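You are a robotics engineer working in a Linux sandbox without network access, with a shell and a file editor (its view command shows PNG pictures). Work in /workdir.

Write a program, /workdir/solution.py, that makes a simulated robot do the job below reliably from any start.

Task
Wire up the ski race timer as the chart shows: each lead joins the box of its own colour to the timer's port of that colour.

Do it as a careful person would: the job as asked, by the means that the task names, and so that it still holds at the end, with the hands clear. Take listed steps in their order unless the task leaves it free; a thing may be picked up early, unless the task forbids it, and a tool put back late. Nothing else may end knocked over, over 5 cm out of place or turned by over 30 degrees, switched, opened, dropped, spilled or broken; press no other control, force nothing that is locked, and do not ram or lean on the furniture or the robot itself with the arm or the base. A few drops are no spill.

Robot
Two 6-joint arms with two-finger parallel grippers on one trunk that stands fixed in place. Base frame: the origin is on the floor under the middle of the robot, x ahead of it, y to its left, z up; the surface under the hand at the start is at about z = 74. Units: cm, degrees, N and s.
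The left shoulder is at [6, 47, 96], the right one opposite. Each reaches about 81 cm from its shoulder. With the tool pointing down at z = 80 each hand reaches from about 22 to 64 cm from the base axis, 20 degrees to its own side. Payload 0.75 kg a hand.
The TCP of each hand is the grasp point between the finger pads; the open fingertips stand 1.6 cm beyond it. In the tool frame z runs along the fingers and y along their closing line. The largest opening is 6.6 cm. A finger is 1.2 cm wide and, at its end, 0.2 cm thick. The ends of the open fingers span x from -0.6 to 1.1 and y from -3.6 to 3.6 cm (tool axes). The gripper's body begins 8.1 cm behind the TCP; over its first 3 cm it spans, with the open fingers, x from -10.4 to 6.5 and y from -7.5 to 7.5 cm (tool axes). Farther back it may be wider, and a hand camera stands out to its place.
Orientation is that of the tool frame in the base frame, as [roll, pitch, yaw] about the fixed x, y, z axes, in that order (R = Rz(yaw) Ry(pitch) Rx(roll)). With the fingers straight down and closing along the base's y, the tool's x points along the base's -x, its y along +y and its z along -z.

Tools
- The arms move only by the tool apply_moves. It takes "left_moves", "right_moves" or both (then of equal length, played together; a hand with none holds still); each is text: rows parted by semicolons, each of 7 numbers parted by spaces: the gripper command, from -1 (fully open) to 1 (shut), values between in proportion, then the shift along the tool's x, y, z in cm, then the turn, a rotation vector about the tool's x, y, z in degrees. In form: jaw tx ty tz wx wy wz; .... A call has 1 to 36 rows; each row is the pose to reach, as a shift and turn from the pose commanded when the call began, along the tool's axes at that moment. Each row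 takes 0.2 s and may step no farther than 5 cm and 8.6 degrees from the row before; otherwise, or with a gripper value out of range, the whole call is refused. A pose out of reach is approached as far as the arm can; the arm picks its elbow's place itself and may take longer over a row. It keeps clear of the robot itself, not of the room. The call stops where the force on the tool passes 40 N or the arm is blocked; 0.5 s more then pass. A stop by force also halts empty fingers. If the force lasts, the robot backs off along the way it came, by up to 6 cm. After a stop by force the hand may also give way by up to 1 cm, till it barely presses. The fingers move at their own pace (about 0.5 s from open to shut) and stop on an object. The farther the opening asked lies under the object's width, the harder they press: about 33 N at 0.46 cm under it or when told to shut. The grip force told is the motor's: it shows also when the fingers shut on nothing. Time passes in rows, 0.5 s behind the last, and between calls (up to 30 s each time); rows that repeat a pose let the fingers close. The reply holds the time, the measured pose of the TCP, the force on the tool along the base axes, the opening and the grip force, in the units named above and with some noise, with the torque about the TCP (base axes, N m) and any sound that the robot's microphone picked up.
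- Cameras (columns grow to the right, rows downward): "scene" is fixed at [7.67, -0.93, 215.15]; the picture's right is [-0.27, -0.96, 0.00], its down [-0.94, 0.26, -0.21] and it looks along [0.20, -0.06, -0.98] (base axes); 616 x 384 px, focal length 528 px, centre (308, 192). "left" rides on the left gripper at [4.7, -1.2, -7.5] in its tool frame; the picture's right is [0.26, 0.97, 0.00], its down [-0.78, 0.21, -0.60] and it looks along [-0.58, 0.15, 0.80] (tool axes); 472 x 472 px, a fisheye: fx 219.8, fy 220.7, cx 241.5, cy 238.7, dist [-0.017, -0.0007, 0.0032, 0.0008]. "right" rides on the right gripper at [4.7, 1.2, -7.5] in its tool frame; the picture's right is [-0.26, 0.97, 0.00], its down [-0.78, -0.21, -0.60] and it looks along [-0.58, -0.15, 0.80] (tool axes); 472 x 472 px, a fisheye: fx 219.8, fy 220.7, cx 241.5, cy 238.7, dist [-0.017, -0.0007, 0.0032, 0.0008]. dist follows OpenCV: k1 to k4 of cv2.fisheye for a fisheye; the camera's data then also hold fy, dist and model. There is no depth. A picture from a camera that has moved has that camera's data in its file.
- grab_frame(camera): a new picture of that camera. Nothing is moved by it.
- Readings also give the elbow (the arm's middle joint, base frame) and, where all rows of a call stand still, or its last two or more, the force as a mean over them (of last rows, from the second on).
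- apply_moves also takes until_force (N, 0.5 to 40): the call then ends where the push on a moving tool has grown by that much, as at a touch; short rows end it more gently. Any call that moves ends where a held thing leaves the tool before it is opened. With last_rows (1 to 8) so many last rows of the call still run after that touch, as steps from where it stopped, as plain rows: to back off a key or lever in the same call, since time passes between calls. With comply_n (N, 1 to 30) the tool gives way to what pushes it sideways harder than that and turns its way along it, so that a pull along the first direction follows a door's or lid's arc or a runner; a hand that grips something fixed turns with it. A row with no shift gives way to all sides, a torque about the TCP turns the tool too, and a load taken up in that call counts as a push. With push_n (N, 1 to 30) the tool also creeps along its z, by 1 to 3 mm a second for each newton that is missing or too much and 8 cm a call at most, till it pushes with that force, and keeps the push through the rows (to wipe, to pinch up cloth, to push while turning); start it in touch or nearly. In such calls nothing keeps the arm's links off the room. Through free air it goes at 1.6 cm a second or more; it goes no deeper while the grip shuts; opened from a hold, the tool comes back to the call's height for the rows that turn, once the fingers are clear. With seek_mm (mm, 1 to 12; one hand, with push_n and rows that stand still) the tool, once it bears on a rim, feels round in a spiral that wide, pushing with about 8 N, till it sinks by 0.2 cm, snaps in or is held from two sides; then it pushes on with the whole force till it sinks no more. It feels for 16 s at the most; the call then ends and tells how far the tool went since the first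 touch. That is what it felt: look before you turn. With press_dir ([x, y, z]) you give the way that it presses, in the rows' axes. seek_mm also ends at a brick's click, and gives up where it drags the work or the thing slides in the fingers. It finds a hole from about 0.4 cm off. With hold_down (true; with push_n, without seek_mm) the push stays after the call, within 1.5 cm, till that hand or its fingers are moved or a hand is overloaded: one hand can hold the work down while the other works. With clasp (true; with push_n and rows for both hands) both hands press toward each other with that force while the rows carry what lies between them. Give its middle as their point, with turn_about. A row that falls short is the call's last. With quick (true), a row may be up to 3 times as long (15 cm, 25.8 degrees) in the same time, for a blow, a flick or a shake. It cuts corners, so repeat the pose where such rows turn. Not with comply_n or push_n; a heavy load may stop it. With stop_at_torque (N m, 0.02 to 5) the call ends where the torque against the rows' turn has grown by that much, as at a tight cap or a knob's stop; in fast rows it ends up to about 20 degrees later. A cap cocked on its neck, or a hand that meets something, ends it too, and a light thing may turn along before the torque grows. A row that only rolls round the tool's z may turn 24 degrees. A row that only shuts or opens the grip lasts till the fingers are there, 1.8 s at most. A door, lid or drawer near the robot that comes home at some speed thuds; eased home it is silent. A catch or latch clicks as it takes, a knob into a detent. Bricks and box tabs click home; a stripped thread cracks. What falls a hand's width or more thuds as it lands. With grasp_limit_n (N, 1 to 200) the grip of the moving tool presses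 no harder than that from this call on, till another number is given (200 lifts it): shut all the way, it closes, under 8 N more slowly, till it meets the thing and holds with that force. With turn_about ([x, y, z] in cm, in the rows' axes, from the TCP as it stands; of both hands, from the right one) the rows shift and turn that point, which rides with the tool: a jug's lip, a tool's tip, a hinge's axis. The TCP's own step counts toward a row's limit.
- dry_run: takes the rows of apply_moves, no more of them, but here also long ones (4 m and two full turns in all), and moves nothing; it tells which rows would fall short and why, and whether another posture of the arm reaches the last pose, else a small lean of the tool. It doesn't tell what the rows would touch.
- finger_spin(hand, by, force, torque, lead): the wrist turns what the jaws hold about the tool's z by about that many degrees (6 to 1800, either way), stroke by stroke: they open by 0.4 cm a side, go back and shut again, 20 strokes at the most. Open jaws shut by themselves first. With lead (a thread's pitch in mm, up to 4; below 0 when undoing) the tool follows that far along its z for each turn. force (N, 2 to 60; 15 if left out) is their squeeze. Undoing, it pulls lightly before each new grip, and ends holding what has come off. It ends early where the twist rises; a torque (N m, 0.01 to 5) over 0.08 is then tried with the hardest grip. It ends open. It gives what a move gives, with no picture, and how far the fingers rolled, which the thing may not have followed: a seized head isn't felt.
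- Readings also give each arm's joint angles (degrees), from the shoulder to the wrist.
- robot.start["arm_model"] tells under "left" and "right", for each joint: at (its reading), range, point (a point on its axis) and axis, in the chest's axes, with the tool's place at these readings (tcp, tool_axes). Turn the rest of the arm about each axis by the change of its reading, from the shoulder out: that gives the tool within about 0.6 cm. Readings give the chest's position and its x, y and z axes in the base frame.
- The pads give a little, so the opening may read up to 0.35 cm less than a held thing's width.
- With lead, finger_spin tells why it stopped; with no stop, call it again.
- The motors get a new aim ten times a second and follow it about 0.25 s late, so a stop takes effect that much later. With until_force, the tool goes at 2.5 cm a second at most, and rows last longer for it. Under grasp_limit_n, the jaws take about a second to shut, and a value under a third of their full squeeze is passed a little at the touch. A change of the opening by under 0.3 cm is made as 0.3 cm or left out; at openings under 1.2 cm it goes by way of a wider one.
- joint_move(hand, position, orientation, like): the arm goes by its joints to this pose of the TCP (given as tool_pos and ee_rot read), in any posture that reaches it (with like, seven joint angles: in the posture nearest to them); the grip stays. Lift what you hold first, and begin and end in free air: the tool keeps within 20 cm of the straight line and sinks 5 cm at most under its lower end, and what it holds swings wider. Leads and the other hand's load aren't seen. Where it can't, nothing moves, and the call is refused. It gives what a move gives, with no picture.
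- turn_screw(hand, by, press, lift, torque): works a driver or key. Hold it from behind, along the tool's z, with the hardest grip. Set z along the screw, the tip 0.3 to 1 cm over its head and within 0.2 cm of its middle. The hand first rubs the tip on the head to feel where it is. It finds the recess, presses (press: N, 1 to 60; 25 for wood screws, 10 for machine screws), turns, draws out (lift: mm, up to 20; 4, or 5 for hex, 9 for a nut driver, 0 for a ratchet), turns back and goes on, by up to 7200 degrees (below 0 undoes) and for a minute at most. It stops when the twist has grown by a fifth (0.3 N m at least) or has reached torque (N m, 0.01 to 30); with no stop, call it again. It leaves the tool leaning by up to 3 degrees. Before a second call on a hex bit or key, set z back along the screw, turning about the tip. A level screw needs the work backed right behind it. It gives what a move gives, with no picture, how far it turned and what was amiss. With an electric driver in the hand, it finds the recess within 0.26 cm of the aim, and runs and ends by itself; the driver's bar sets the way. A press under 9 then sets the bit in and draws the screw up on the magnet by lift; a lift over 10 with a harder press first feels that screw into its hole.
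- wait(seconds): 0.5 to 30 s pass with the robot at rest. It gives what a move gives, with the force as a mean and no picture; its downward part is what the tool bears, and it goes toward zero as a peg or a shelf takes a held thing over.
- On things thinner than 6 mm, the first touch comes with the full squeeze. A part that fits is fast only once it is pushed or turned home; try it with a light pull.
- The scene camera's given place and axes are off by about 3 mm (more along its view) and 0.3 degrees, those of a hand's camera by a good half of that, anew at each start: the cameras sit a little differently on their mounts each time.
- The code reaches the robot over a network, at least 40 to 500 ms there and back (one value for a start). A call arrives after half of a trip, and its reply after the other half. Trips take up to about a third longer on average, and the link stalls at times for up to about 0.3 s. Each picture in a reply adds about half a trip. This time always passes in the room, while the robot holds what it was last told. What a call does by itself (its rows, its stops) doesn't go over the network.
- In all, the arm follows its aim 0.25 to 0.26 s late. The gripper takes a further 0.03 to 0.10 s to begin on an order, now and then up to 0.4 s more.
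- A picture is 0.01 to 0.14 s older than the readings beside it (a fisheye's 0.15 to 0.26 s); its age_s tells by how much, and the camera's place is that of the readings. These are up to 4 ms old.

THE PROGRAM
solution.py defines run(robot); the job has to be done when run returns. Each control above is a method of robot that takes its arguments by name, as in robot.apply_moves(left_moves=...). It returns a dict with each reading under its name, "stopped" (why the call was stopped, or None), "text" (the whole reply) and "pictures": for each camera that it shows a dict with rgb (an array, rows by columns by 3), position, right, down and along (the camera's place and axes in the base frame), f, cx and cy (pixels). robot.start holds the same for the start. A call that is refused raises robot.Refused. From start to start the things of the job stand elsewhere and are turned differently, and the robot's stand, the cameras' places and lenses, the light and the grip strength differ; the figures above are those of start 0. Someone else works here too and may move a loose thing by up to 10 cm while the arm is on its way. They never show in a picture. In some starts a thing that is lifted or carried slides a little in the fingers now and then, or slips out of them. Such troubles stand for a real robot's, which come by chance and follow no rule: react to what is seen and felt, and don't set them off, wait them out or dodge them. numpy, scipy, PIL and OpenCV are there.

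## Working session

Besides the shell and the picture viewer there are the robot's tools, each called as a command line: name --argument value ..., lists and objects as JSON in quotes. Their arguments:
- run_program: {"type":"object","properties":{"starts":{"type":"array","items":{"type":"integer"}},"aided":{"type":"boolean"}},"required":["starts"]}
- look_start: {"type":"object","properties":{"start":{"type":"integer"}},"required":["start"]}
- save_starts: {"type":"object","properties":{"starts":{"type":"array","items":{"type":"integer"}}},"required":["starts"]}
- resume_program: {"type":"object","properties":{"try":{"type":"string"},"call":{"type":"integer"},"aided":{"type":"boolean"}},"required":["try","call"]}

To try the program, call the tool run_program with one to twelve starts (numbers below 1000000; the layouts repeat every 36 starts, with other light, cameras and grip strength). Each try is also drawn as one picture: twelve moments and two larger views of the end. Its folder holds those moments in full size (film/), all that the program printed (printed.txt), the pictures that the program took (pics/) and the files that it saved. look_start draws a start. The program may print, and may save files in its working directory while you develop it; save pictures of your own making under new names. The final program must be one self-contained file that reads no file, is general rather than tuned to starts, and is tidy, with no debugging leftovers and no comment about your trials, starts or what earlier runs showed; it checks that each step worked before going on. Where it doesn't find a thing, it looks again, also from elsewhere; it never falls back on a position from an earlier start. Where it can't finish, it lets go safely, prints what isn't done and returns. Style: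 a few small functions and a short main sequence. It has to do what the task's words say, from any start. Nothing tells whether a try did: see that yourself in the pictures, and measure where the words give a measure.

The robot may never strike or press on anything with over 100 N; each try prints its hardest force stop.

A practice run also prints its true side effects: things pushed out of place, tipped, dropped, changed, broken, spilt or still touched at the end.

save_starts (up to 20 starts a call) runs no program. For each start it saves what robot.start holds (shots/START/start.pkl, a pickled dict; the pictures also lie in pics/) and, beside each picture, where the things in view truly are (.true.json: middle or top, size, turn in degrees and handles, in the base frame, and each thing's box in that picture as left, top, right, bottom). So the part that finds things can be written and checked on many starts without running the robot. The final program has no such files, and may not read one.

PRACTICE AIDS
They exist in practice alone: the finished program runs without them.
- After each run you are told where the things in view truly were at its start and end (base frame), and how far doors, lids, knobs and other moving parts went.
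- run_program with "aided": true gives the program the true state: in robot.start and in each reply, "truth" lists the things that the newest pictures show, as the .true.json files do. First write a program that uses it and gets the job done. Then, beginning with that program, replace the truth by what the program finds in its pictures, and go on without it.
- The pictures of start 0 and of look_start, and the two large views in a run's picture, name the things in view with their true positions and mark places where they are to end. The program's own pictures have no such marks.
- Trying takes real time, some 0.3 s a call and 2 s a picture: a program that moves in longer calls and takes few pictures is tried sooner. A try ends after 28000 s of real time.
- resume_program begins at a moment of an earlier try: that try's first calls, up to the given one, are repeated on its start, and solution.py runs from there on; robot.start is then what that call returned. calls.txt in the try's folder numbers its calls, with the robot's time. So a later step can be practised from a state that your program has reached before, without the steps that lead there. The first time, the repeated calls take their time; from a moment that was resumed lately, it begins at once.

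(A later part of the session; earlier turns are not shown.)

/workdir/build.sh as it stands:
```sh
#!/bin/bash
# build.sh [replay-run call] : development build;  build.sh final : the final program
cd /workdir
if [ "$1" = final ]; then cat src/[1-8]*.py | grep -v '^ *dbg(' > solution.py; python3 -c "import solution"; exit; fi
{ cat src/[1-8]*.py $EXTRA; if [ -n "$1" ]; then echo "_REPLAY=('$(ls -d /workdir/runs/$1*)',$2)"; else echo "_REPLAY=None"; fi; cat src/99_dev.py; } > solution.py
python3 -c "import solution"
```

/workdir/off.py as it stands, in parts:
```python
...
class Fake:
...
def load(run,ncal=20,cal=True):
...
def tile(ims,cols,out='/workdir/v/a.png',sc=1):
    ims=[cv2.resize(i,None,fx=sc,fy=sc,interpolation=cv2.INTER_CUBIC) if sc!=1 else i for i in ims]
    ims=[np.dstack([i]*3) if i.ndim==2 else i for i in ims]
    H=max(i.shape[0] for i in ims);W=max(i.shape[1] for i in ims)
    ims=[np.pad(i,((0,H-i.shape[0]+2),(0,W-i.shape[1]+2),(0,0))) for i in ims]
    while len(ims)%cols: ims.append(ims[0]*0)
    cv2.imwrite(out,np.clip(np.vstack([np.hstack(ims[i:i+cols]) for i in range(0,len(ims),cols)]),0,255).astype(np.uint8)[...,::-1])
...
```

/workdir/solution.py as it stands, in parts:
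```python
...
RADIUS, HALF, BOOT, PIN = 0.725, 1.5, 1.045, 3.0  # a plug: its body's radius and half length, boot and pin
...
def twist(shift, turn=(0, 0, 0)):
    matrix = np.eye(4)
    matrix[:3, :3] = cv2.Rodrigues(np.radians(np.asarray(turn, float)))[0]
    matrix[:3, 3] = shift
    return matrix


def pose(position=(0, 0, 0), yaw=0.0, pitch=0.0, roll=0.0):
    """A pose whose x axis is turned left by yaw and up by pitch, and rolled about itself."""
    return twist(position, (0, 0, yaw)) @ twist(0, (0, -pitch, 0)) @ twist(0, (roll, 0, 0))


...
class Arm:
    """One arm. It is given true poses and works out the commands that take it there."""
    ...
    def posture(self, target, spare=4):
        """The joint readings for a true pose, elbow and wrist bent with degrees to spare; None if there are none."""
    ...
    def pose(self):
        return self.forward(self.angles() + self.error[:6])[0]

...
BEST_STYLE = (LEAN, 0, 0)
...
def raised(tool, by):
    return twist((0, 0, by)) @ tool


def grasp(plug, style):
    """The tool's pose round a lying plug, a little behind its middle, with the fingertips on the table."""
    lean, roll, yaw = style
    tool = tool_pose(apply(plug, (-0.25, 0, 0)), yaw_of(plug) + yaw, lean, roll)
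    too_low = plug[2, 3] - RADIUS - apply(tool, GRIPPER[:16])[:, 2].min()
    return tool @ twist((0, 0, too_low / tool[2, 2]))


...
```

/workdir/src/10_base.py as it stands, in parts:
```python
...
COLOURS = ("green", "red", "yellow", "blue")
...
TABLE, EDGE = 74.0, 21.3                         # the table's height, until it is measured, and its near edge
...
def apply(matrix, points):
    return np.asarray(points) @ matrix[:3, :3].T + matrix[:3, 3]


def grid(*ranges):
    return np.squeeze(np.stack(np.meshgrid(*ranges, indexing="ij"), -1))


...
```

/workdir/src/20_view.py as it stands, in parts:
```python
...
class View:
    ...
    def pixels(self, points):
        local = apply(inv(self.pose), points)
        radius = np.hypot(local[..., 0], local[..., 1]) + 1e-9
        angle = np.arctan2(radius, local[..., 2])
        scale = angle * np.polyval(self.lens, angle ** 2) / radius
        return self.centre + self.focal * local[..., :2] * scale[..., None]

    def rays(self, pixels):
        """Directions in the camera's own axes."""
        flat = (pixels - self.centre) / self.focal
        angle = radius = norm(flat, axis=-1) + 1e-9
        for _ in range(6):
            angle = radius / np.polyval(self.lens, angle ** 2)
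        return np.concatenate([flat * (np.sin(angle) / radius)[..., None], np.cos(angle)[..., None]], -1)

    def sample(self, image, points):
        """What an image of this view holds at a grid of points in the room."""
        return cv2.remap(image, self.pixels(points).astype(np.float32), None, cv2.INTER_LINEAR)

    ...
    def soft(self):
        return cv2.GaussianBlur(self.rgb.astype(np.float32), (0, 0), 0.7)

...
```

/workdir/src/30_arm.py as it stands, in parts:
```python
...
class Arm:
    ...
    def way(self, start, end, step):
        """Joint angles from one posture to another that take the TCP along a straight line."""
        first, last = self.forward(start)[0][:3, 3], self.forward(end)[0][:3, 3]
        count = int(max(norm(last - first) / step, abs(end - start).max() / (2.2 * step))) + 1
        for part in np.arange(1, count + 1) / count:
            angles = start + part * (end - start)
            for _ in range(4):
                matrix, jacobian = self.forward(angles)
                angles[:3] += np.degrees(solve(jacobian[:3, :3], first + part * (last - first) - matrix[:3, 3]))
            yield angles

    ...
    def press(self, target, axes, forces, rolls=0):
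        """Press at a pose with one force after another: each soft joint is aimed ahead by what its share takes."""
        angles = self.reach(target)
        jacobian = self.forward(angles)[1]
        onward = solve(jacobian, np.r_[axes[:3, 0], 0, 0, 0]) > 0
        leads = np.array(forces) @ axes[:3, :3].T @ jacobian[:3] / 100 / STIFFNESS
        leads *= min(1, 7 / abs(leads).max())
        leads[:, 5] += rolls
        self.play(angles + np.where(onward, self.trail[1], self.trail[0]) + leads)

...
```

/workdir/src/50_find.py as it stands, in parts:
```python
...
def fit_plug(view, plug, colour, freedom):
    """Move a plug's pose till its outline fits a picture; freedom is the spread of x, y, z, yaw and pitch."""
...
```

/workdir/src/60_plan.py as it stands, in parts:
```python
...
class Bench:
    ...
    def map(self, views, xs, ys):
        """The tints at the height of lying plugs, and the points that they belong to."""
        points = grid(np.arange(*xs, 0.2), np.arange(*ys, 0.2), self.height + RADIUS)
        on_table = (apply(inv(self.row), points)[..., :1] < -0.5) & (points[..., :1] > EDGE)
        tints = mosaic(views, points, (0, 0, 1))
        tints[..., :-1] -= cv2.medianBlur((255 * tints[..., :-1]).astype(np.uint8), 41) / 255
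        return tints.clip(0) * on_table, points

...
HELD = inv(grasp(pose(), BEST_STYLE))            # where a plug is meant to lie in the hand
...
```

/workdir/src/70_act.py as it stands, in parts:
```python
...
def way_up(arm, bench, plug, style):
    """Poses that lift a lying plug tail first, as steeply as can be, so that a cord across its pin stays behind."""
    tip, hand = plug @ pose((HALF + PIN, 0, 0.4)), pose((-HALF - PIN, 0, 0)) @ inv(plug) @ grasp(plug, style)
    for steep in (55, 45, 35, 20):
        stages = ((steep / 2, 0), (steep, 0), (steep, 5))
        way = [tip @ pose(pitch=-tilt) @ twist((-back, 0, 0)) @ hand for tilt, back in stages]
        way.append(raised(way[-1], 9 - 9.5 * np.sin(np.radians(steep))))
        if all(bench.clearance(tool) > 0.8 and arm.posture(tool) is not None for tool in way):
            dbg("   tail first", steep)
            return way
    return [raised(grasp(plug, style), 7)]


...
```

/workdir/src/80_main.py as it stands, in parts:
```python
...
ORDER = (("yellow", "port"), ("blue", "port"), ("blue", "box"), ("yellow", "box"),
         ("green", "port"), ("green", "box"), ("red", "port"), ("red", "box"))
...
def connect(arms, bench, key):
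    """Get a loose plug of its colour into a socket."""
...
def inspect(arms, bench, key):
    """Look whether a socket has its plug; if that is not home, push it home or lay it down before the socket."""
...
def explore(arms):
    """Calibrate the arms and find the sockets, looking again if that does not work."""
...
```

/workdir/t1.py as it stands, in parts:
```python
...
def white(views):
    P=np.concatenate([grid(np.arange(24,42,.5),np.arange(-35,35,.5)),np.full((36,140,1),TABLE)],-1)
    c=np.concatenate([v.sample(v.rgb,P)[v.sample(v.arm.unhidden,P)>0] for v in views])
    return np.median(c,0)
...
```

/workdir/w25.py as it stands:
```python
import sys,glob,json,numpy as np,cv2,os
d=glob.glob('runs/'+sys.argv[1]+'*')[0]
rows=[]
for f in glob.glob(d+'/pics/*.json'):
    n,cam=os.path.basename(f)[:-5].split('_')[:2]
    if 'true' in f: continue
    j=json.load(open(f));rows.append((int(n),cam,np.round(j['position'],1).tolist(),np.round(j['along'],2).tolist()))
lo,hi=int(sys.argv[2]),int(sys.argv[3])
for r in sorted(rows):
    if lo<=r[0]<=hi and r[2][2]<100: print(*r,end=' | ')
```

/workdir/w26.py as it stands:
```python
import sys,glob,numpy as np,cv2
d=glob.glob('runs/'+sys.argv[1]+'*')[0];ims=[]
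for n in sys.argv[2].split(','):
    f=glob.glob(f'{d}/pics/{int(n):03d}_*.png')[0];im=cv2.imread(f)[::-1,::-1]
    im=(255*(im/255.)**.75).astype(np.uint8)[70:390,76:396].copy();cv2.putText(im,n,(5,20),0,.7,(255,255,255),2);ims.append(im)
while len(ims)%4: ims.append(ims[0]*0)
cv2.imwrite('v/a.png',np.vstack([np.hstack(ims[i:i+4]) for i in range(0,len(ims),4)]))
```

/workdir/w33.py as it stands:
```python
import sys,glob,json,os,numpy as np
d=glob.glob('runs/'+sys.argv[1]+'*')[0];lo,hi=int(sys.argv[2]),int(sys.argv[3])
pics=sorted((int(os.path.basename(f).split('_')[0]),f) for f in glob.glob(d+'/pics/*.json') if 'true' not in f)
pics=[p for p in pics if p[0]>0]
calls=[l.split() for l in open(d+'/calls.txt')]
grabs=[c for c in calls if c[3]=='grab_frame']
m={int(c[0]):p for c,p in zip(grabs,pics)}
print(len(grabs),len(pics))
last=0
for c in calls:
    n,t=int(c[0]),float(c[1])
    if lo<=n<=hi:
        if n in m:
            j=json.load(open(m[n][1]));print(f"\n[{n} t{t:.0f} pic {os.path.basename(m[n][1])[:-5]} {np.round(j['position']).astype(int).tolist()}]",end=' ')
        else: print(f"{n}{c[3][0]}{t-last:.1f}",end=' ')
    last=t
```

```bash
cd /workdir && python3 w33.py 048_start87 300 420 | cut -c1-260 | grep -v '^$' | tail -45
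```

```text
158 158
300a2.7 301a2.6 302a2.7 303a2.9 304a2.1 305a2.3 306a2.5 307a2.9 308a2.1 309a2.3 310a1.1 311a1.8 312a1.5 313a2.3 
[314 t589 pic 355_left [41, 10, 88]] 315a1.7 316a1.0 317a1.1 318a1.1 319a1.4 320a2.7 321a2.6 322a2.7 323a2.7 324a2.1 325a2.5 326a2.3 327a2.2 328a1.5 329a2.9 330a1.3 331a2.2 332a1.5 333a2.1 
[334 t627 pic 376_left [41, 10, 89]] 335a1.7 336a1.1 337a1.2 338a1.3 339a1.5 340a2.6 341a2.7 342a2.6 343a2.7 344a2.7 345a2.8 346a2.7 347a2.6 348a2.7 349a2.7 350a1.2 351a1.5 352a1.4 353a2.3 
[354 t667 pic 397_left [40, 10, 89]] 355a2.6 356j1.7 357a2.9 
[358 t674 pic 401_left [40, 14, 109]] 359a1.6 
[360 t676 pic 403_left [33, 14, 109]] 361j1.8 362a2.9 
[363 t681 pic 407_right [40, -14, 109]] 364a1.5 
[365 t683 pic 409_right [33, -14, 109]] 366j1.8 367a7.8 
[368 t692 pic 412_right [22, 2, 87]] 369a2.2 370a1.3 371a1.1 372a1.1 373a1.2 374a1.1 375a1.4 376a4.2 377a2.7 
[378 t709 pic 422_right [36, -1, 88]] 379a1.7 380a1.1 381a1.1 382a1.1 383a1.0 384a1.1 385a1.0 386a1.1 387a2.7 388a2.6 389a2.5 390a2.7 391a2.4 392a2.5 393a1.2 394a1.4 395a1.4 396a1.5 397a2.7 398a1.1 399a1.0 400a1.5 401a1.4 402a1.5 
[403 t748 pic 448_right [42, -2, 89]] 404a2.4 405j2.3 406a2.8 
[407 t756 pic 453_left [40, 14, 108]] 408a1.5 
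[409 t758 pic 455_left [33, 14, 108]] 410j1.7 411a2.9 
[412 t762 pic 458_right [40, -14, 109]] 413a1.5 
[414 t764 pic 460_right [33, -14, 109]] 415j1.7 416a7.6 
[417 t774 pic 463_right [26, -9, 87]] 418a2.3 419a1.3 420a1.0 
```

```bash
cd /workdir && python3 w33.py 048_start87 255 316 | cut -c1-260 | grep -v '^$' | tail -9; python3 w25.py 048_start87 290 400; python3 w26.py 048_start87 355,376,397,824,844,865,885,918,938,957,977,1053
```

```text
158 158
255a1.8 
[256 t480 pic 293_right [33, -14, 109]] 257j1.8 258a7.9 
[259 t490 pic 296_left [26, -9, 87]] 260a2.3 261a1.1 262a1.1 263a1.0 264a1.3 265a1.0 266a1.5 267a1.6 268a3.2 
[269 t504 pic 307_left [36, 10, 88]] 270a2.4 271a1.1 272a1.1 273a1.0 274a1.1 275a1.1 276a1.1 277a1.0 278a2.7 279a2.6 280a2.9 281a2.7 282a2.6 283a2.9 284a2.7 285a2.1 286a2.2 287a1.9 288a2.4 289a1.5 290a1.1 291a2.3 292a1.4 293a1.9 
[294 t550 pic 334_left [40, 10, 88]] 295a2.1 296a1.0 297a1.1 298a1.1 299a1.4 300a2.7 301a2.6 302a2.7 303a2.9 304a2.1 305a2.3 306a2.5 307a2.9 308a2.1 309a2.3 310a1.1 311a1.8 312a1.5 313a2.3 
[314 t589 pic 355_left [41, 10, 88]] 315a1.7 316a1.0 
296 left [26.2, -8.7, 86.7] [0.9, 0.15, -0.41] | 307 left [35.5, 9.9, 87.7] [0.8, 0.15, -0.58] | 334 left [40.3, 10.0, 88.2] [0.92, 0.16, -0.35] | 355 left [41.0, 10.0, 88.4] [0.9, 0.15, -0.41] | 376 left [41.1, 10.0, 88.6] [0.9, 0.16, -0.41] | 397 left [40.0, 10.1, 88.5] [0.9, 0.15, -0.4] | 
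```

View /workdir/v/a.png

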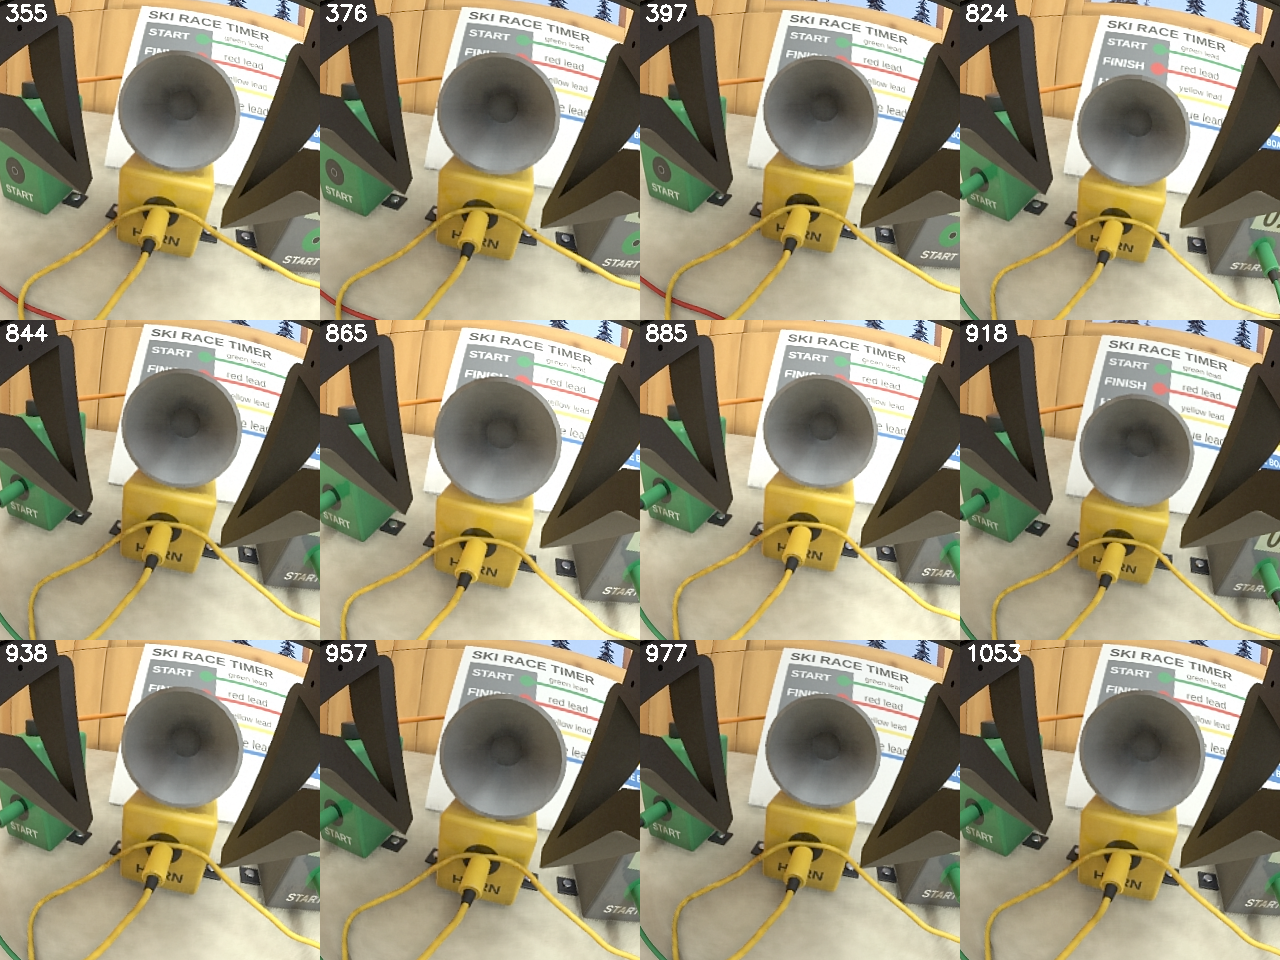

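```bash
cd /workdir && python3 - <<'E'
import cv2,glob,numpy as np
def ld(run,n):
    f=glob.glob(f'runs/{run}/pics/{n:03d}_*.png')[0];im=cv2.imread(f)[::-1,::-1]
    return (255*(im/255.)**.75).astype(np.uint8)
a=[cv2.resize(ld('048_start87',n)[60:420,56:416],None,fx=1.7,fy=1.7,interpolation=cv2.INTER_CUBIC) for n in (296,307)]
cv2.imwrite('v/a.png',np.hstack(a))
E
python3 w33.py 048_start87 130 262 | cut -c1-200 | grep -v '^$' | awk '{print $1,$2,$3,$4,$5,$6,$7}' | tr '\n' ' '
```

```text
158 158      130a1.1 131a1.3 132a1.0 133a1.5 134a5.5 135a5.3  [136 t274 pic 163_right [36, -17, 88]] [160 t311 pic 189_right [41, -17, 89]] [175 t335 pic 205_right [41, -17, 89]] [179 t342 pic 210_left [40, 14, 108]] [181 t344 pic 212_left [33, 14, 108]] [184 t349 pic 215_right [40, -14, 109]] [186 t350 pic 217_right [33, -14, 109]] [189 t360 pic 220_right [30, -1, 87]] [199 t379 pic 232_right [35, -44, 87]] [219 t411 pic 253_right [41, -43, 88]] [223 t418 pic 257_left [40, 14, 109]] [225 t420 pic 259_left [33, 14, 109]] [228 t425 pic 263_right [40, -14, 109]] [230 t426 pic 265_right [33, -14, 109]] [233 t437 pic 268_right [43, -20, 87]] [249 t472 pic 286_left [40, 14, 109]] [251 t474 pic 288_left [33, 14, 109]] [254 t478 pic 291_right [40, -14, 109]] [256 t480 pic 293_right [33, -14, 109]] [259 t490 pic 296_left [26, -9, 87]] 
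```

View /workdir/v/a.png

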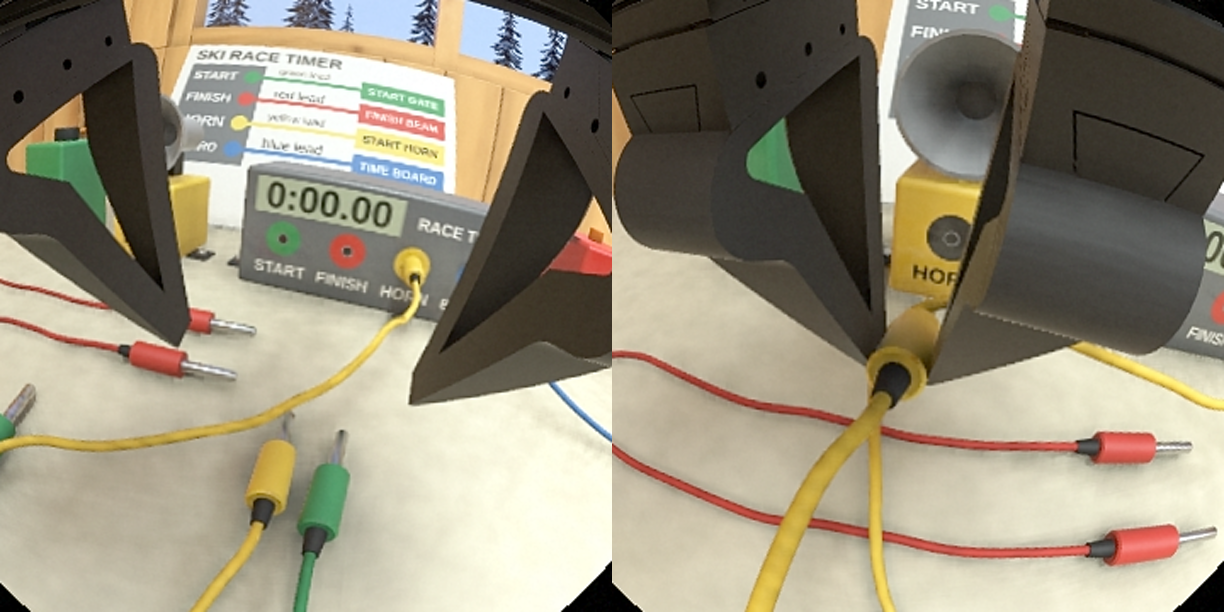

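```bash
cd /workdir && cat off.py | head -60; ls runs | sed 's/_start.*//' | sort | uniq -c | tail -22 | tr '\n' ' '; cat runs/048_start87/pics/307_left.json | tr -d '\n ' | cut -c1-900
```

```text
"""offline helper: load a run's log and rebuild arms and views"""
import pickle,sys,glob,time,os
exec(''.join(open(f).read() for f in sorted(glob.glob('/workdir/src/[1-8]*.py'))),globals())
np.set_printoptions(precision=2, suppress=True, linewidth=200)
def dbg(*a): print(*a)
class Fake:
    def __init__(s,st): s.start=st
def rundir(run): return glob.glob(f'/workdir/runs/{run}*')[0]
_d=open('/workdir/src/99_dev.py').read();import pickle as _pk,os as _os;exec(_d[_d.index('def _pack'):])
def rawlog(run):
    d=rundir(run);return pickle.load(open(d+'/log.pkl','rb')) if os.path.exists(d+'/log.pkl') else _load(d)
def load(run,ncal=20,cal=True):
    d=rundir(run);st,lg=rawlog(run)
    rob=Fake(st);arms=[Arm(rob,'left'),Arm(rob,'right')];views=[]
    for n,(nm,kw,r) in enumerate(lg):
        if not isinstance(r,dict): continue
        if nm=='grab_frame':
            if kw['camera']=='scene': continue
            a=arms[kw['camera']=='right'];v=View(a,r['pictures'][a.hand]);v.n=n+1;v.reply=a.reply;views.append(v)
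        else:
            for a in arms: a.reply=r
    for a in arms:
        vs=iter([v for v in views[:ncal] if v.arm is a]);a.move=lambda *x,**k:None;a.look=lambda:next(vs);survey(a,0);del a.move,a.look
    if cal:
        f=d+'/err.pkl'
        if os.path.exists(f):
            for a,e in zip(arms,pickle.load(open(f,'rb'))): a.error=e
        else:
            print(calibrate(arms,views[:ncal])); pickle.dump([a.error for a in arms],open(f,'wb'))
        for v in views: v.pose=v.corrected(v.arm.error)
    return arms,views,lg
def tile(ims,cols,out='/workdir/v/a.png',sc=1):
    ims=[cv2.resize(i,None,fx=sc,fy=sc,interpolation=cv2.INTER_CUBIC) if sc!=1 else i for i in ims]
    ims=[np.dstack([i]*3) if i.ndim==2 else i for i in ims]
    H=max(i.shape[0] for i in ims);W=max(i.shape[1] for i in ims)
    ims=[np.pad(i,((0,H-i.shape[0]+2),(0,W-i.shape[1]+2),(0,0))) for i in ims]
    while len(ims)%cols: ims.append(ims[0]*0)
    cv2.imwrite(out,np.clip(np.vstack([np.hstack(ims[i:i+cols]) for i in range(0,len(ims),cols)]),0,255).astype(np.uint8)[...,::-1])
def draw(v,curves,sc=4,r=60,text=None):
    px=np.concatenate([v.pixels(c).reshape(-1,2) for c in curves]);c=np.clip(np.round((px.min(0)+px.max(0))/2).astype(int),0,470)
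    im=cv2.resize(np.pad((255*(v.rgb/255.)**.6).astype(np.uint8),((r,r),(r,r),(0,0)))[c[1]:c[1]+2*r,c[0]:c[0]+2*r],None,fx=sc,fy=sc,interpolation=cv2.INTER_CUBIC)
    for p in px: cv2.circle(im,tuple(np.round((p-c+r+.5)*sc-.5).astype(int).tolist()),1,(0,255,255),-1)
    im=im[::-1,::-1].copy()
    cv2.putText(im,str(text if text is not None else getattr(v,'n','')),(3,14),0,.5,(255,255,255),1)
    return im
def scatter(xy,xr,yr,size=(900,700),col=None,gridstep=None,rad=1):
    im=np.full((size[1],size[0],3),255,np.uint8)
    f=lambda p:(int((p[0]-xr[0])/(xr[1]-xr[0])*size[0]),int((yr[1]-p[1])/(yr[1]-yr[0])*size[1]))
    gx,gy=gridstep or (5,5)
    for x in np.arange(np.ceil(min(xr)/gx)*gx,max(xr),gx): cv2.line(im,f((x,yr[0])),f((x,yr[1])),(220,220,220));cv2.putText(im,f'{x:.3g}',(f((x,0))[0],size[1]-5),0,.4,0)
    for y in np.arange(np.ceil(min(yr)/gy)*gy,max(yr),gy): cv2.line(im,f((xr[0],y)),f((xr[1],y)),(220,220,220));cv2.putText(im,f'{y:.3g}',(2,f((0,y))[1]),0,.4,0)
    for k,p in enumerate(xy):
        if np.isfinite(p).all() and abs(np.array(p)).max()<1e4: cv2.circle(im,f(p),rad,(200,0,0) if col is None else col[k],-1)
    return im
      2 026      12 027       1 028      12 029      12 030      12 031       2 032      12 033      12 034      12 035       1 036       1 037       1 038       1 039      12 040       1 041       1 042       1 043       1 044       1 046       1 047      12 048 {"position":[35.52,9.94,87.66],"right":[-0.2348,0.9698,-0.0655],"down":[0.5521,0.1886,0.8122],"along":[0.8,0.1545,-0.5797],"f":219.8,"cx":241.5,"cy":238.7,"fy":220.7,"dist":[-0.017,-0.0007,0.0032,0.0008],"model":"fisheye","age_s":0.19}
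```

```bash
cd /workdir && cat > w40.py <<'E'
# gather all pictures with a plug in the hand, with the plug fitted in the tool frame
from off import *
import json,multiprocessing
MOUNT={'left':dict(position=[4.7,-1.2,-7.5],right=[.26,.97,0],down=[-.78,.21,-.6],along=[-.58,.15,.8]),
       'right':dict(position=[4.7,1.2,-7.5],right=[-.26,.97,0],down=[-.78,-.21,-.6],along=[-.58,-.15,.8])}
class A:
    error=None
    def angles(s): return None
class V(View):
    def corrected(s,e): return s.read
def pic(f):
    j=json.load(open(f[:-4]+'.json'));j['rgb']=cv2.imread(f)[...,::-1].copy();return j
def one(d):
    out=[]
    for hand in('left','right'):
        fs=sorted(glob.glob(d+f'/pics/*_{hand}.png'),key=lambda f:int(os.path.basename(f).split('_')[0]))[1:]
        a=A();vs=[V(a,pic(f)) for f in fs[:10]]
        br=np.percentile([v.soft.max(2) for v in vs],80,axis=0)
        a.unhidden=cv2.erode((br>0.5*np.percentile(br,85)).astype(np.uint8),np.ones((9,9)))
        table=grid(np.arange(24,42,.5),np.arange(-35,35,.5),TABLE)
        a.white=np.median(np.concatenate([v.sample(v.rgb,table)[v.sample(a.unhidden,table)>0] for v in vs]),axis=0)
        for f in fs[10:]:
            j=json.load(open(f[:-4]+'.json'))
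            if j['position'][2]>92: continue
            p=pic(f);where=p['position'];p.update(MOUNT[hand]);v=V(a,p)
            if v.sample(v.soft/a.white.astype(np.float32),np.array([[(0,1.6,-1),(0,-1.6,-1),(0,2,-3),(0,-2,-3)]])).max()>.55: continue
            t=v.sample(v.tints,apply(HELD,grid(np.linspace(-1,1,5),np.linspace(-.3,.3,3),.6))).mean((0,1))[:4]
            if t.max()<.3: continue
            c=COLOURS[t.argmax()];plug,fit=fit_plug(v,HELD,c,np.array([0.5,0.15,0.25,1.5,7]))
            out.append(dict(f=f,hand=hand,white=a.white,colour=c,plug=plug,fit=fit,where=where))
    return out
if __name__=='__main__':
    ds=[d for r in sys.argv[1:] for d in sorted(glob.glob(f'runs/{r}_*'))]
    with multiprocessing.Pool(2) as P: res=sum(P.map(one,ds),[])
    pickle.dump(res,open('held.pkl','wb'));print(len(res))
E
time python3 w40.py 029 030 031 033 034 035 040 046 047 048 2>&1 | tail -3
```

```text
916
real	3m38.150s
user	5m52.306s
sys	0m9.503s
```

```bash
cd /workdir && cat > w41.py <<'E'
from w40 import *
H=pickle.load(open('held.pkl','rb'))
def view(h):
    a=A();a.white=h['white'];p=pic(h['f']);p.update(MOUNT[h['hand']]);return V(a,p)
def crop(h,r=34,sc=3,text=''):
    v=view(h);c=np.round(v.pixels(apply(h['plug'],(2.2,0,.2)))).astype(int)
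    im=cv2.resize((255*(v.rgb/255.)**.7).astype(np.uint8)[c[1]-r:c[1]+r,c[0]-r:c[0]+r],None,fx=sc,fy=sc,interpolation=cv2.INTER_CUBIC)[::-1,::-1].copy()
    s=h['f'].split('/');cv2.putText(im,s[1][:3]+'/'+s[1][9:]+'/'+s[3].split('_')[0]+' '+text,(2,12),0,.42,(255,255,255),1)
    return im
if __name__=='__main__':
    sel=[h for h in H if h['f'].startswith(('runs/048_start87','runs/040_start76','runs/047','runs/046'))]
    print(len(sel));tile([crop(h,text=f"{h['fit']:.2f}") for h in sel[:42]],7)
E
python3 w41.py
```

```text
32
```

View /workdir/v/a.png

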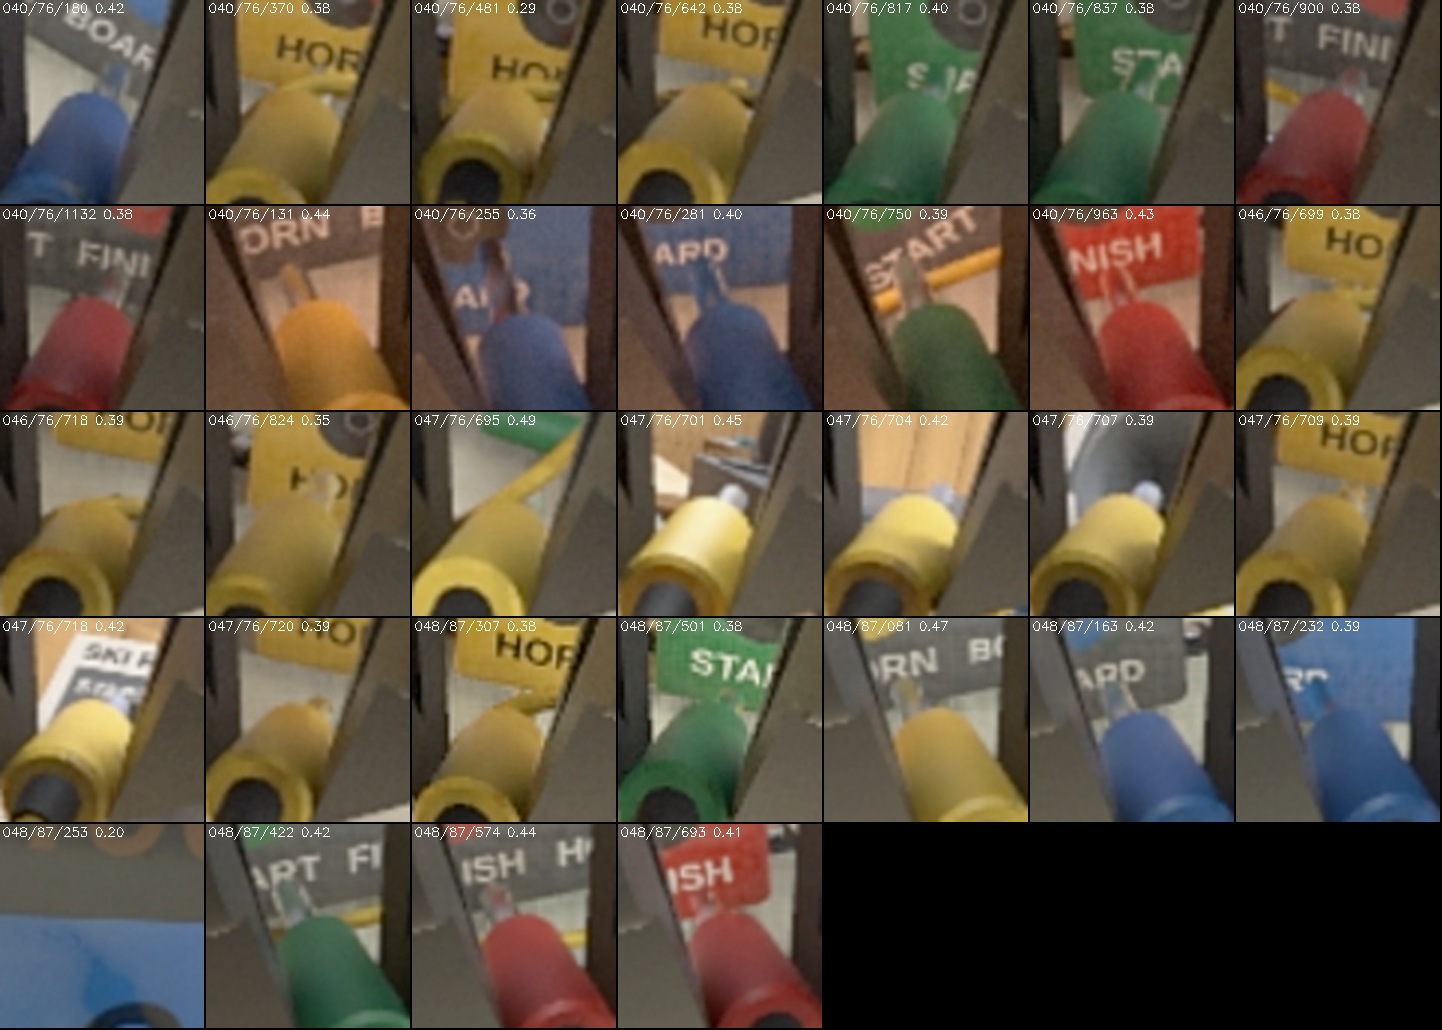

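```bash
cd /workdir && md5sum solution.py && cat src/99_dev.py && ls *.py | tr '\n' ' ' && cat > w42.py <<'E'
# which lifts are possible for the yellow plug of start 87, and how often the straight lift was used in logged runs
from off import *
st=pickle.load(open(glob.glob('shots/*/start.pkl')[0],'rb'));arm=Arm(Fake(st),'left')
class B:
    def clearance(s,t): return 5
for x,y,yaw in((34,-8.5,-10),(33,-9,-10),(35,-8,-5),(34,-10,0)):
    plug=pose((x,y,74+RADIUS),yaw);style=BEST_STYLE
    tip, hand = plug @ pose((HALF + PIN, 0, 0.4)), pose((-HALF - PIN, 0, 0)) @ inv(plug) @ grasp(plug, style)
    out={}
    for steep in(55,45,35,20,10,0):
        way=[tip@pose(pitch=-t)@twist((-b,0,0))@hand for t,b in((steep/2,0),(steep,0),(steep,5))];way.append(raised(way[-1],9-9.5*np.sin(np.radians(steep))))
        out[steep]=''.join('+-'[arm.posture(t) is None] for t in way)
    print(x,y,yaw,[arm.posture(raised(grasp(plug,style),b)) is not None for b in(0,7,13)],out)
E
python3 w42.py; echo; for r in 033 034 035; do echo $r picks $(cat runs/${r}_*/printed.txt | grep -c ' width') tail $(cat runs/${r}_*/printed.txt | grep 'tail first' | awk '{print $3}' | sort | uniq -c | tr '\n' ';'); done
```

```text
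e98fcbb6d42d6e89af39910182004e7b  solution.py

# ======== development wrapper
import sys as _sys, pickle as _pk, time as _time, os as _os, traceback as _tb
np.set_printoptions(precision=2, suppress=True, linewidth=200)
_LOGF = None
def dbg(*a):
    if _LOGF: print(*a, file=_LOGF, flush=True)
class _Spy:
    def __init__(s, robot, replay=None):
        s.r = robot; s.Refused = robot.Refused; s.log = []; s.replay = replay
        s.start = replay[0] if replay else robot.start
    def __getattr__(s, name):
        def call(**kw):
            n = len(s.log)
            if s.replay and n < len(s.replay[1]):
                nm, k0, r = s.replay[1][n]
                if nm != name: dbg('REPLAY MISMATCH', n, nm, name)
            else:
                try: r = getattr(s.r, name)(**kw)
                except s.Refused as e:
                    dbg('REFUSED', name, e); s.log.append((name, kw, e)); raise
            s.log.append((name, kw, r))
            if isinstance(r, Exception): raise r
            if r.get('stopped'): dbg('  call', n + 1, name, 'stopped:', r['stopped'])
            return r
        return call
def ncall(robot): return len(robot.log)
_run = run
def run(robot):
    global _LOGF
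    _LOGF = open('dbg.txt', 'w')
    replay = None
    if _REPLAY:
        st, lg = _load(_REPLAY[0]); replay = (st, lg[:_REPLAY[1]])
    spy = _Spy(robot, replay); t = _time.time()
    try: _run(spy)
    except SystemExit: pass
    except Exception:
        dbg(_tb.format_exc()); raise
    finally:
        dbg('real time', round(_time.time() - t), 'calls', len(spy.log))
        _save(spy.start, spy.log)
def _pack(r):
    if not isinstance(r, dict): return str(r)
    return {**r, 'pictures': {k: {**p, 'rgb': cv2.imencode('.png', p['rgb'])[1]} for k, p in r.get('pictures', {}).items()}}
def _unpack(r):
    if not isinstance(r, dict): return r
    return {**r, 'pictures': {k: {**p, 'rgb': cv2.imdecode(p['rgb'], 1)} for k, p in r['pictures'].items()}}
def _save(start, log):
    items = [('start', {}, start)] + log
    for k in range(0, len(items), 250):
        _pk.dump([(a, b, _pack(c)) for a, b, c in items[k:k + 250]], open(f'log{k // 250}.pkl', 'wb'))
def _load(d):
    items, k = [], 0
    while _os.path.exists(f'{d}/log{k}.pkl'):
        items += [(a, b, _unpack(c)) for a, b, c in _pk.load(open(f'{d}/log{k}.pkl', 'rb'))]; k += 1
    return items[0][2], items[1:]
caltest.py exp.py exp1.py exp10.py exp11.py exp12.py exp2.py exp3.py exp4.py exp5.py exp6.py exp7.py exp8.py exp9.py face.py fitkin.py geo.py kin.py layout.py lint.py m2.py m3.py maps.py mont.py off.py ortho.py pics.py probe.py sceneortho.py sfm.py show.py solution.py t1.py t2.py t3.py t4.py t5.py t6.py tri.py u1.py u2.py u3.py u4.py w1.py w10.py w11.py w12.py w13.py w14.py w15.py w16.py w17.py w18.py w19.py w2.py w20.py w21.py w22.py w23.py w24.py w25.py w26.py w27.py w28.py w29.py w3.py w30.py w31.py w32.py w33.py w34.py w35.py w36.py w37.py w38.py w4.py w40.py w41.py w5.py w6.py w7.py w8.py w9.py z1.py z2.py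 z3.py z4.py z5.py 34 -8.5 -10 [True, True, True] {55: '----', 45: '----', 35: '----', 20: '+-++', 10: '++++', 0: '++++'}
33 -9 -10 [True, True, True] {55: '----', 45: '----', 35: '----', 20: '+-++', 10: '++++', 0: '++++'}
35 -8 -5 [True, True, True] {55: '----', 45: '----', 35: '----', 20: '--+-', 10: '+-++', 0: '++++'}
34 -10 0 [False, False, False] {55: '----', 45: '----', 35: '----', 20: '----', 10: '----', 0: '----'}

033 picks 0 tail
034 picks 0 tail
035 picks 0 tail
```

```bash
cd /workdir && for r in 033 034 035; do echo $r picks $(cat runs/${r}_*/dbg.txt | grep -c '  width') tugs $(cat runs/${r}_*/dbg.txt | grep -c '  tug ') tail $(cat runs/${r}_*/dbg.txt | grep 'tail first' | awk '{print $3}' | sort | uniq -c | tr '\n' ';'); done; grep -h -c 'pull' runs/04[1-7]*/dbg.txt | tr '\n' ' '; grep -h ' pull ' runs/046*/dbg.txt | cut -c1-150 | head -24; cat z5.py | head -30
```

```text
033 picks 228 tugs 16 tail 36 20; 24 35; 32 45; 79 55;
034 picks 0 tugs 0 tail
035 picks 287 tugs 73 tail 49 20; 25 35; 33 45; 77 55;
9 0    pull 151 8 [ 2.65  0.05 -0.08] [0.17 0.06 0.08] [3.7, 1.2, 7.6] 1.33 None
   pull 152 12 [ 2.61  0.05 -0.07] [ 0.35 -0.04  0.28] [7.2, 3.5, 6.7] 1.33 None
   pull 153 16 [ 2.58  0.05 -0.05] [ 0.34 -0.24  0.19] [11.4, 2.7, 7.8] 1.33 None
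   pull 154 20 [ 2.5   0.   -0.07] [ 0.52  0.05 -0.22] [16.8, 2.2, 7.8] 1.33 None
   pull 155 24 [ 2.41  0.03 -0.06] [ 0.35 -0.14 -0.01] [20.9, 1.0, 8.4] 1.33 None
   pull 156 28 [ 2.28  0.04 -0.09] [ 0.52 -0.04 -0.02] [22.1, 4.1, 10.4] 1.33 None
   pull 157 32 [ 1.95  0.02 -0.19] [0.61 0.26 0.03] [23.2, 1.2, 6.9] 1.33 None
   pull 158 33 [ 1.48  0.01 -0.42] [ 0.71  0.36 -0.22] [23.2, 0.6, 7.0] 1.33 None
   pull 159 34 [ 0.98 -0.07 -0.54] [ 0.97  0.55 -0.57] [22.4, 5.3, 8.0] 1.33 None
from z3 import *
for r,lo,hi in (('013_start2',136,176),('014_start2',143,156),('010_start2',60,76)):
    print(r)
    st,lg=pickle.load(open(f'/workdir/runs/{r}/log.pkl','rb'))
    for x in track(r):
        if lo<=x[0]<=hi and r!='010_start2': print(x[0],x[2],'lag',x[3],'tau',-x[4],lg[x[0]-1][2]['left_contact_force'],lg[x[0]-1][2]['left_tool_pos'])cat: 'runs/034_*/dbg.txt': No such file or directory
cat: 'runs/034_*/dbg.txt': No such file or directory
cat: 'runs/034_*/dbg.txt': No such file or directory
```

```bash
cd /workdir && python3 - <<'E'
p='src/30_arm.py'; s=open(p).read()
s=s.replace("onward = solve(jacobian, np.r_[axes[:3, 0], 0, 0, 0]) > 0","onward = solve(jacobian, np.r_[axes[:3, 0] * forces[0][0], 0, 0, 0]) > 0")
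open(p,'w').write(s)
p='src/70_act.py'; s=open(p).read()
s=s.replace("for steep in (55, 45, 35, 20):","for steep in (55, 45, 35, 20, 10, 0):")
open(p,'w').write(s)
p='src/80_main.py'; s=open(p).read()
s=s.replace("    for _ in range(4):\n        for key in ORDER:\n            connect","    for _ in range(6):\n        for key in ORDER:\n            connect")
open(p,'w').write(s)
E
cat > exp13.py <<'E'

def run(robot):
    arms = [Arm(robot, "left"), Arm(robot, "right")]
    bench = explore(arms)
    bench.filled = {key: True for key in ORDER[:3]}
    key = ORDER[3]
    for _ in range(3):
        inspect(arms, bench, key)
        print("inspected", bench.filled.get(key), bench.pulled)
        if bench.filled.get(key):
            break
        connect(arms, bench, key)
E
EXTRA=exp13.py ./build.sh; diff -r old/src14 src; sed -n '246,250p;354,358p' runs/048_start87/calls.txt
```

```text
diff -r old/src14/30_arm.py src/30_arm.py
150c150
<         onward = solve(jacobian, np.r_[axes[:3, 0], 0, 0, 0]) > 0
---
>         onward = solve(jacobian, np.r_[axes[:3, 0] * forces[0][0], 0, 0, 0]) > 0
diff -r old/src14/70_act.py src/70_act.py
98c98
<     for steep in (55, 45, 35, 20):
---
>     for steep in (55, 45, 35, 20, 10, 0):
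diff -r old/src14/80_main.py src/80_main.py
91c91
<     for _ in range(4):
---
>     for _ in range(6):
246 465.1 s apply_moves
247 469.0 s apply_moves
248 471.9 s apply_moves
249 472.0 s grab_frame
250 473.6 s apply_moves
354 667.0 s grab_frame
355 669.6 s apply_moves
356 671.3 s joint_move
357 674.2 s apply_moves
358 674.3 s grab_frame
```

resume_program --try "048_start87" --call 356

```text
start 87: the program ran to its end; ended at 787 s after 68 calls; force stops 27, the hardest at 40 N; side effects: none; picture: runs/049_start87/film.png
truly, at the start (base frame, cm): green lead middle [48.3, -35.4, 74.3]; green jack plug middle [43.7, -19.8, 74.8], turned 22.0 degrees; green jack plug middle [48.2, -18.1, 74.7], turned 21.0 degrees; red lead middle [41.1, 16.9, 74.3]; red jack plug middle [40.4, -0.2, 74.7], turned -174.0 degrees; red jack plug middle [45.2, 0.3, 74.7], turned 6.0 degrees; yellow lead middle [37.3, -26.8, 74.3]; yellow jack plug middle [38.4, -10.5, 74.7], turned -180.0 degrees; yellow jack plug middle [43.1, -10.5, 74.7], turned -180.0 degrees; blue lead middle [29.2, 8.2, 74.3]; blue jack plug middle [29.3, -8.9, 74.7], turned 8.0 degrees; blue jack plug middle [34.0, -8.2, 74.7], turned -172.0 degrees
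truly, at the end (base frame, cm): green lead middle [21.9, -6.3, 67.3]; green jack plug middle [35.3, -10.3, 74.8], turned -96.0 degrees; green jack plug middle [31.1, 6.4, 74.8], turned -62.0 degrees; red lead middle [42.5, 17.3, 74.3]; red jack plug middle [40.4, 0.5, 74.8], turned 174.0 degrees; red jack plug middle [45.1, 0.4, 74.8], turned 3.0 degrees; yellow lead middle [48.0, 6.7, 77.9]; yellow jack plug middle [53.5, -12.6, 78.5], turned 89.0 degrees; yellow jack plug middle [53.5, 11.5, 78.5], turned 90.0 degrees; blue lead middle [40.9, -32.6, 75.7]; blue jack plug middle [53.5, -17.8, 78.5], turned 91.0 degrees; blue jack plug middle [53.5, -47.0, 78.5], turned 90.0 degrees
inspected True []
```

```bash
cd /workdir; cut -c1-170 runs/049_start87/dbg.txt | grep -v '^cal' | tail -22; ls runs/049_start87/pics | grep png | tail -4 | tr '\n' ' '; cat > w43.py <<'E'
import cv2,glob,numpy as np,sys
def ld(run,n):
    f=glob.glob(f'runs/{run}/pics/{n:03d}_*.png')[0];im=cv2.imread(f)[::-1,::-1]
    im=(255*(im/255.)**.75).astype(np.uint8)[245:345,180:280]
    im=cv2.resize(im,None,fx=4,fy=4,interpolation=cv2.INTER_CUBIC);cv2.putText(im,f'{run[:3]} {n}',(5,20),0,.6,(255,255,255),2);return im
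last=sorted(int(f.split('/')[-1].split('_')[0]) for f in glob.glob('runs/049_start87/pics/*_left.png'))[-2:]
a=[ld('048_start87',n) for n in (334,397,824,1053)]+[ld('049_start87',n) for n in last]
cv2.imwrite('v/a.png',np.vstack([np.hstack(a[:3]),np.hstack(a[3:])]))
E
python3 w43.py
```

```text
quality 0.5878477306002928
  seated 46 0.46 2.1 [-2.4  0.   0. ] [-0.   -0.05 -0.03]
   push 52 8 [ 2.15  0.07 -0.08] [0.18 0.25 0.26] [-12.3, 3.0, 3.0] 1.32 None
   push 53 12 [ 2.36  0.08 -0.01] [ 0.09 -0.05  0.22] [-11.6, -0.6, -0.8] 1.32 None
   push 54 16 [ 2.55  0.07 -0.01] [-0.    0.14  0.06] [-17.3, 2.6, 0.0] 1.32 None
   push 55 20 [ 2.72  0.05 -0.12] [0.   0.24 0.36] [-18.5, -3.2, 1.5] 1.32 None
   push 56 24 [ 2.94  0.08 -0.05] [-0.    0.24  0.16] [-30.7, 5.8, 1.5] 1.32 None
  call 57 apply_moves stopped: stopped in row 8 (left hand): the force on the tool passed its limit at 40 N (the readings are from after the stop); the commanded pose is 
   push 57 28 [ 2.93  0.09 -0.07] [0.17 0.54 0.46] [-3.9, 4.0, 2.4] 1.32 None
   push 58 32 [ 2.99  0.06 -0.12] [-0.17  0.34  0.56] [-36.7, 4.5, 2.5] 1.32 None
  call 59 apply_moves stopped: stopped in row 7 (left hand): the force on the tool passed its limit at 40 N (the readings are from after the stop); the commanded pose is 
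   push 59 36 [ 2.95  0.08 -0.11] [0.09 0.44 0.51] [-5.6, 4.5, 3.7] 1.32 None
  call 60 apply_moves stopped: stopped in row 9 (left hand): the force on the tool passed its limit at 40 N (the readings are from after the stop); the commanded pose is 
   push 60 40 [ 2.96  0.09 -0.11] [0.09 0.44 0.61] [-5.3, 4.6, 3.5] 1.32 None
  call 61 apply_moves stopped: stopped in row 9 (left hand): the force on the tool passed its limit at 40 N (the readings are from after the stop); the commanded pose is 
   push 61 44 [ 2.96  0.09 -0.11] [-0.    0.44  0.66] [-5.4, 4.1, 2.8] 1.32 None
  seated 66 0.37 2.97 [-1.53  0.    0.  ] [-0.   -0.06 -0.  ]
real time 142 calls 68
443_right.png 445_right.png 448_left.png 469_left.png 
```

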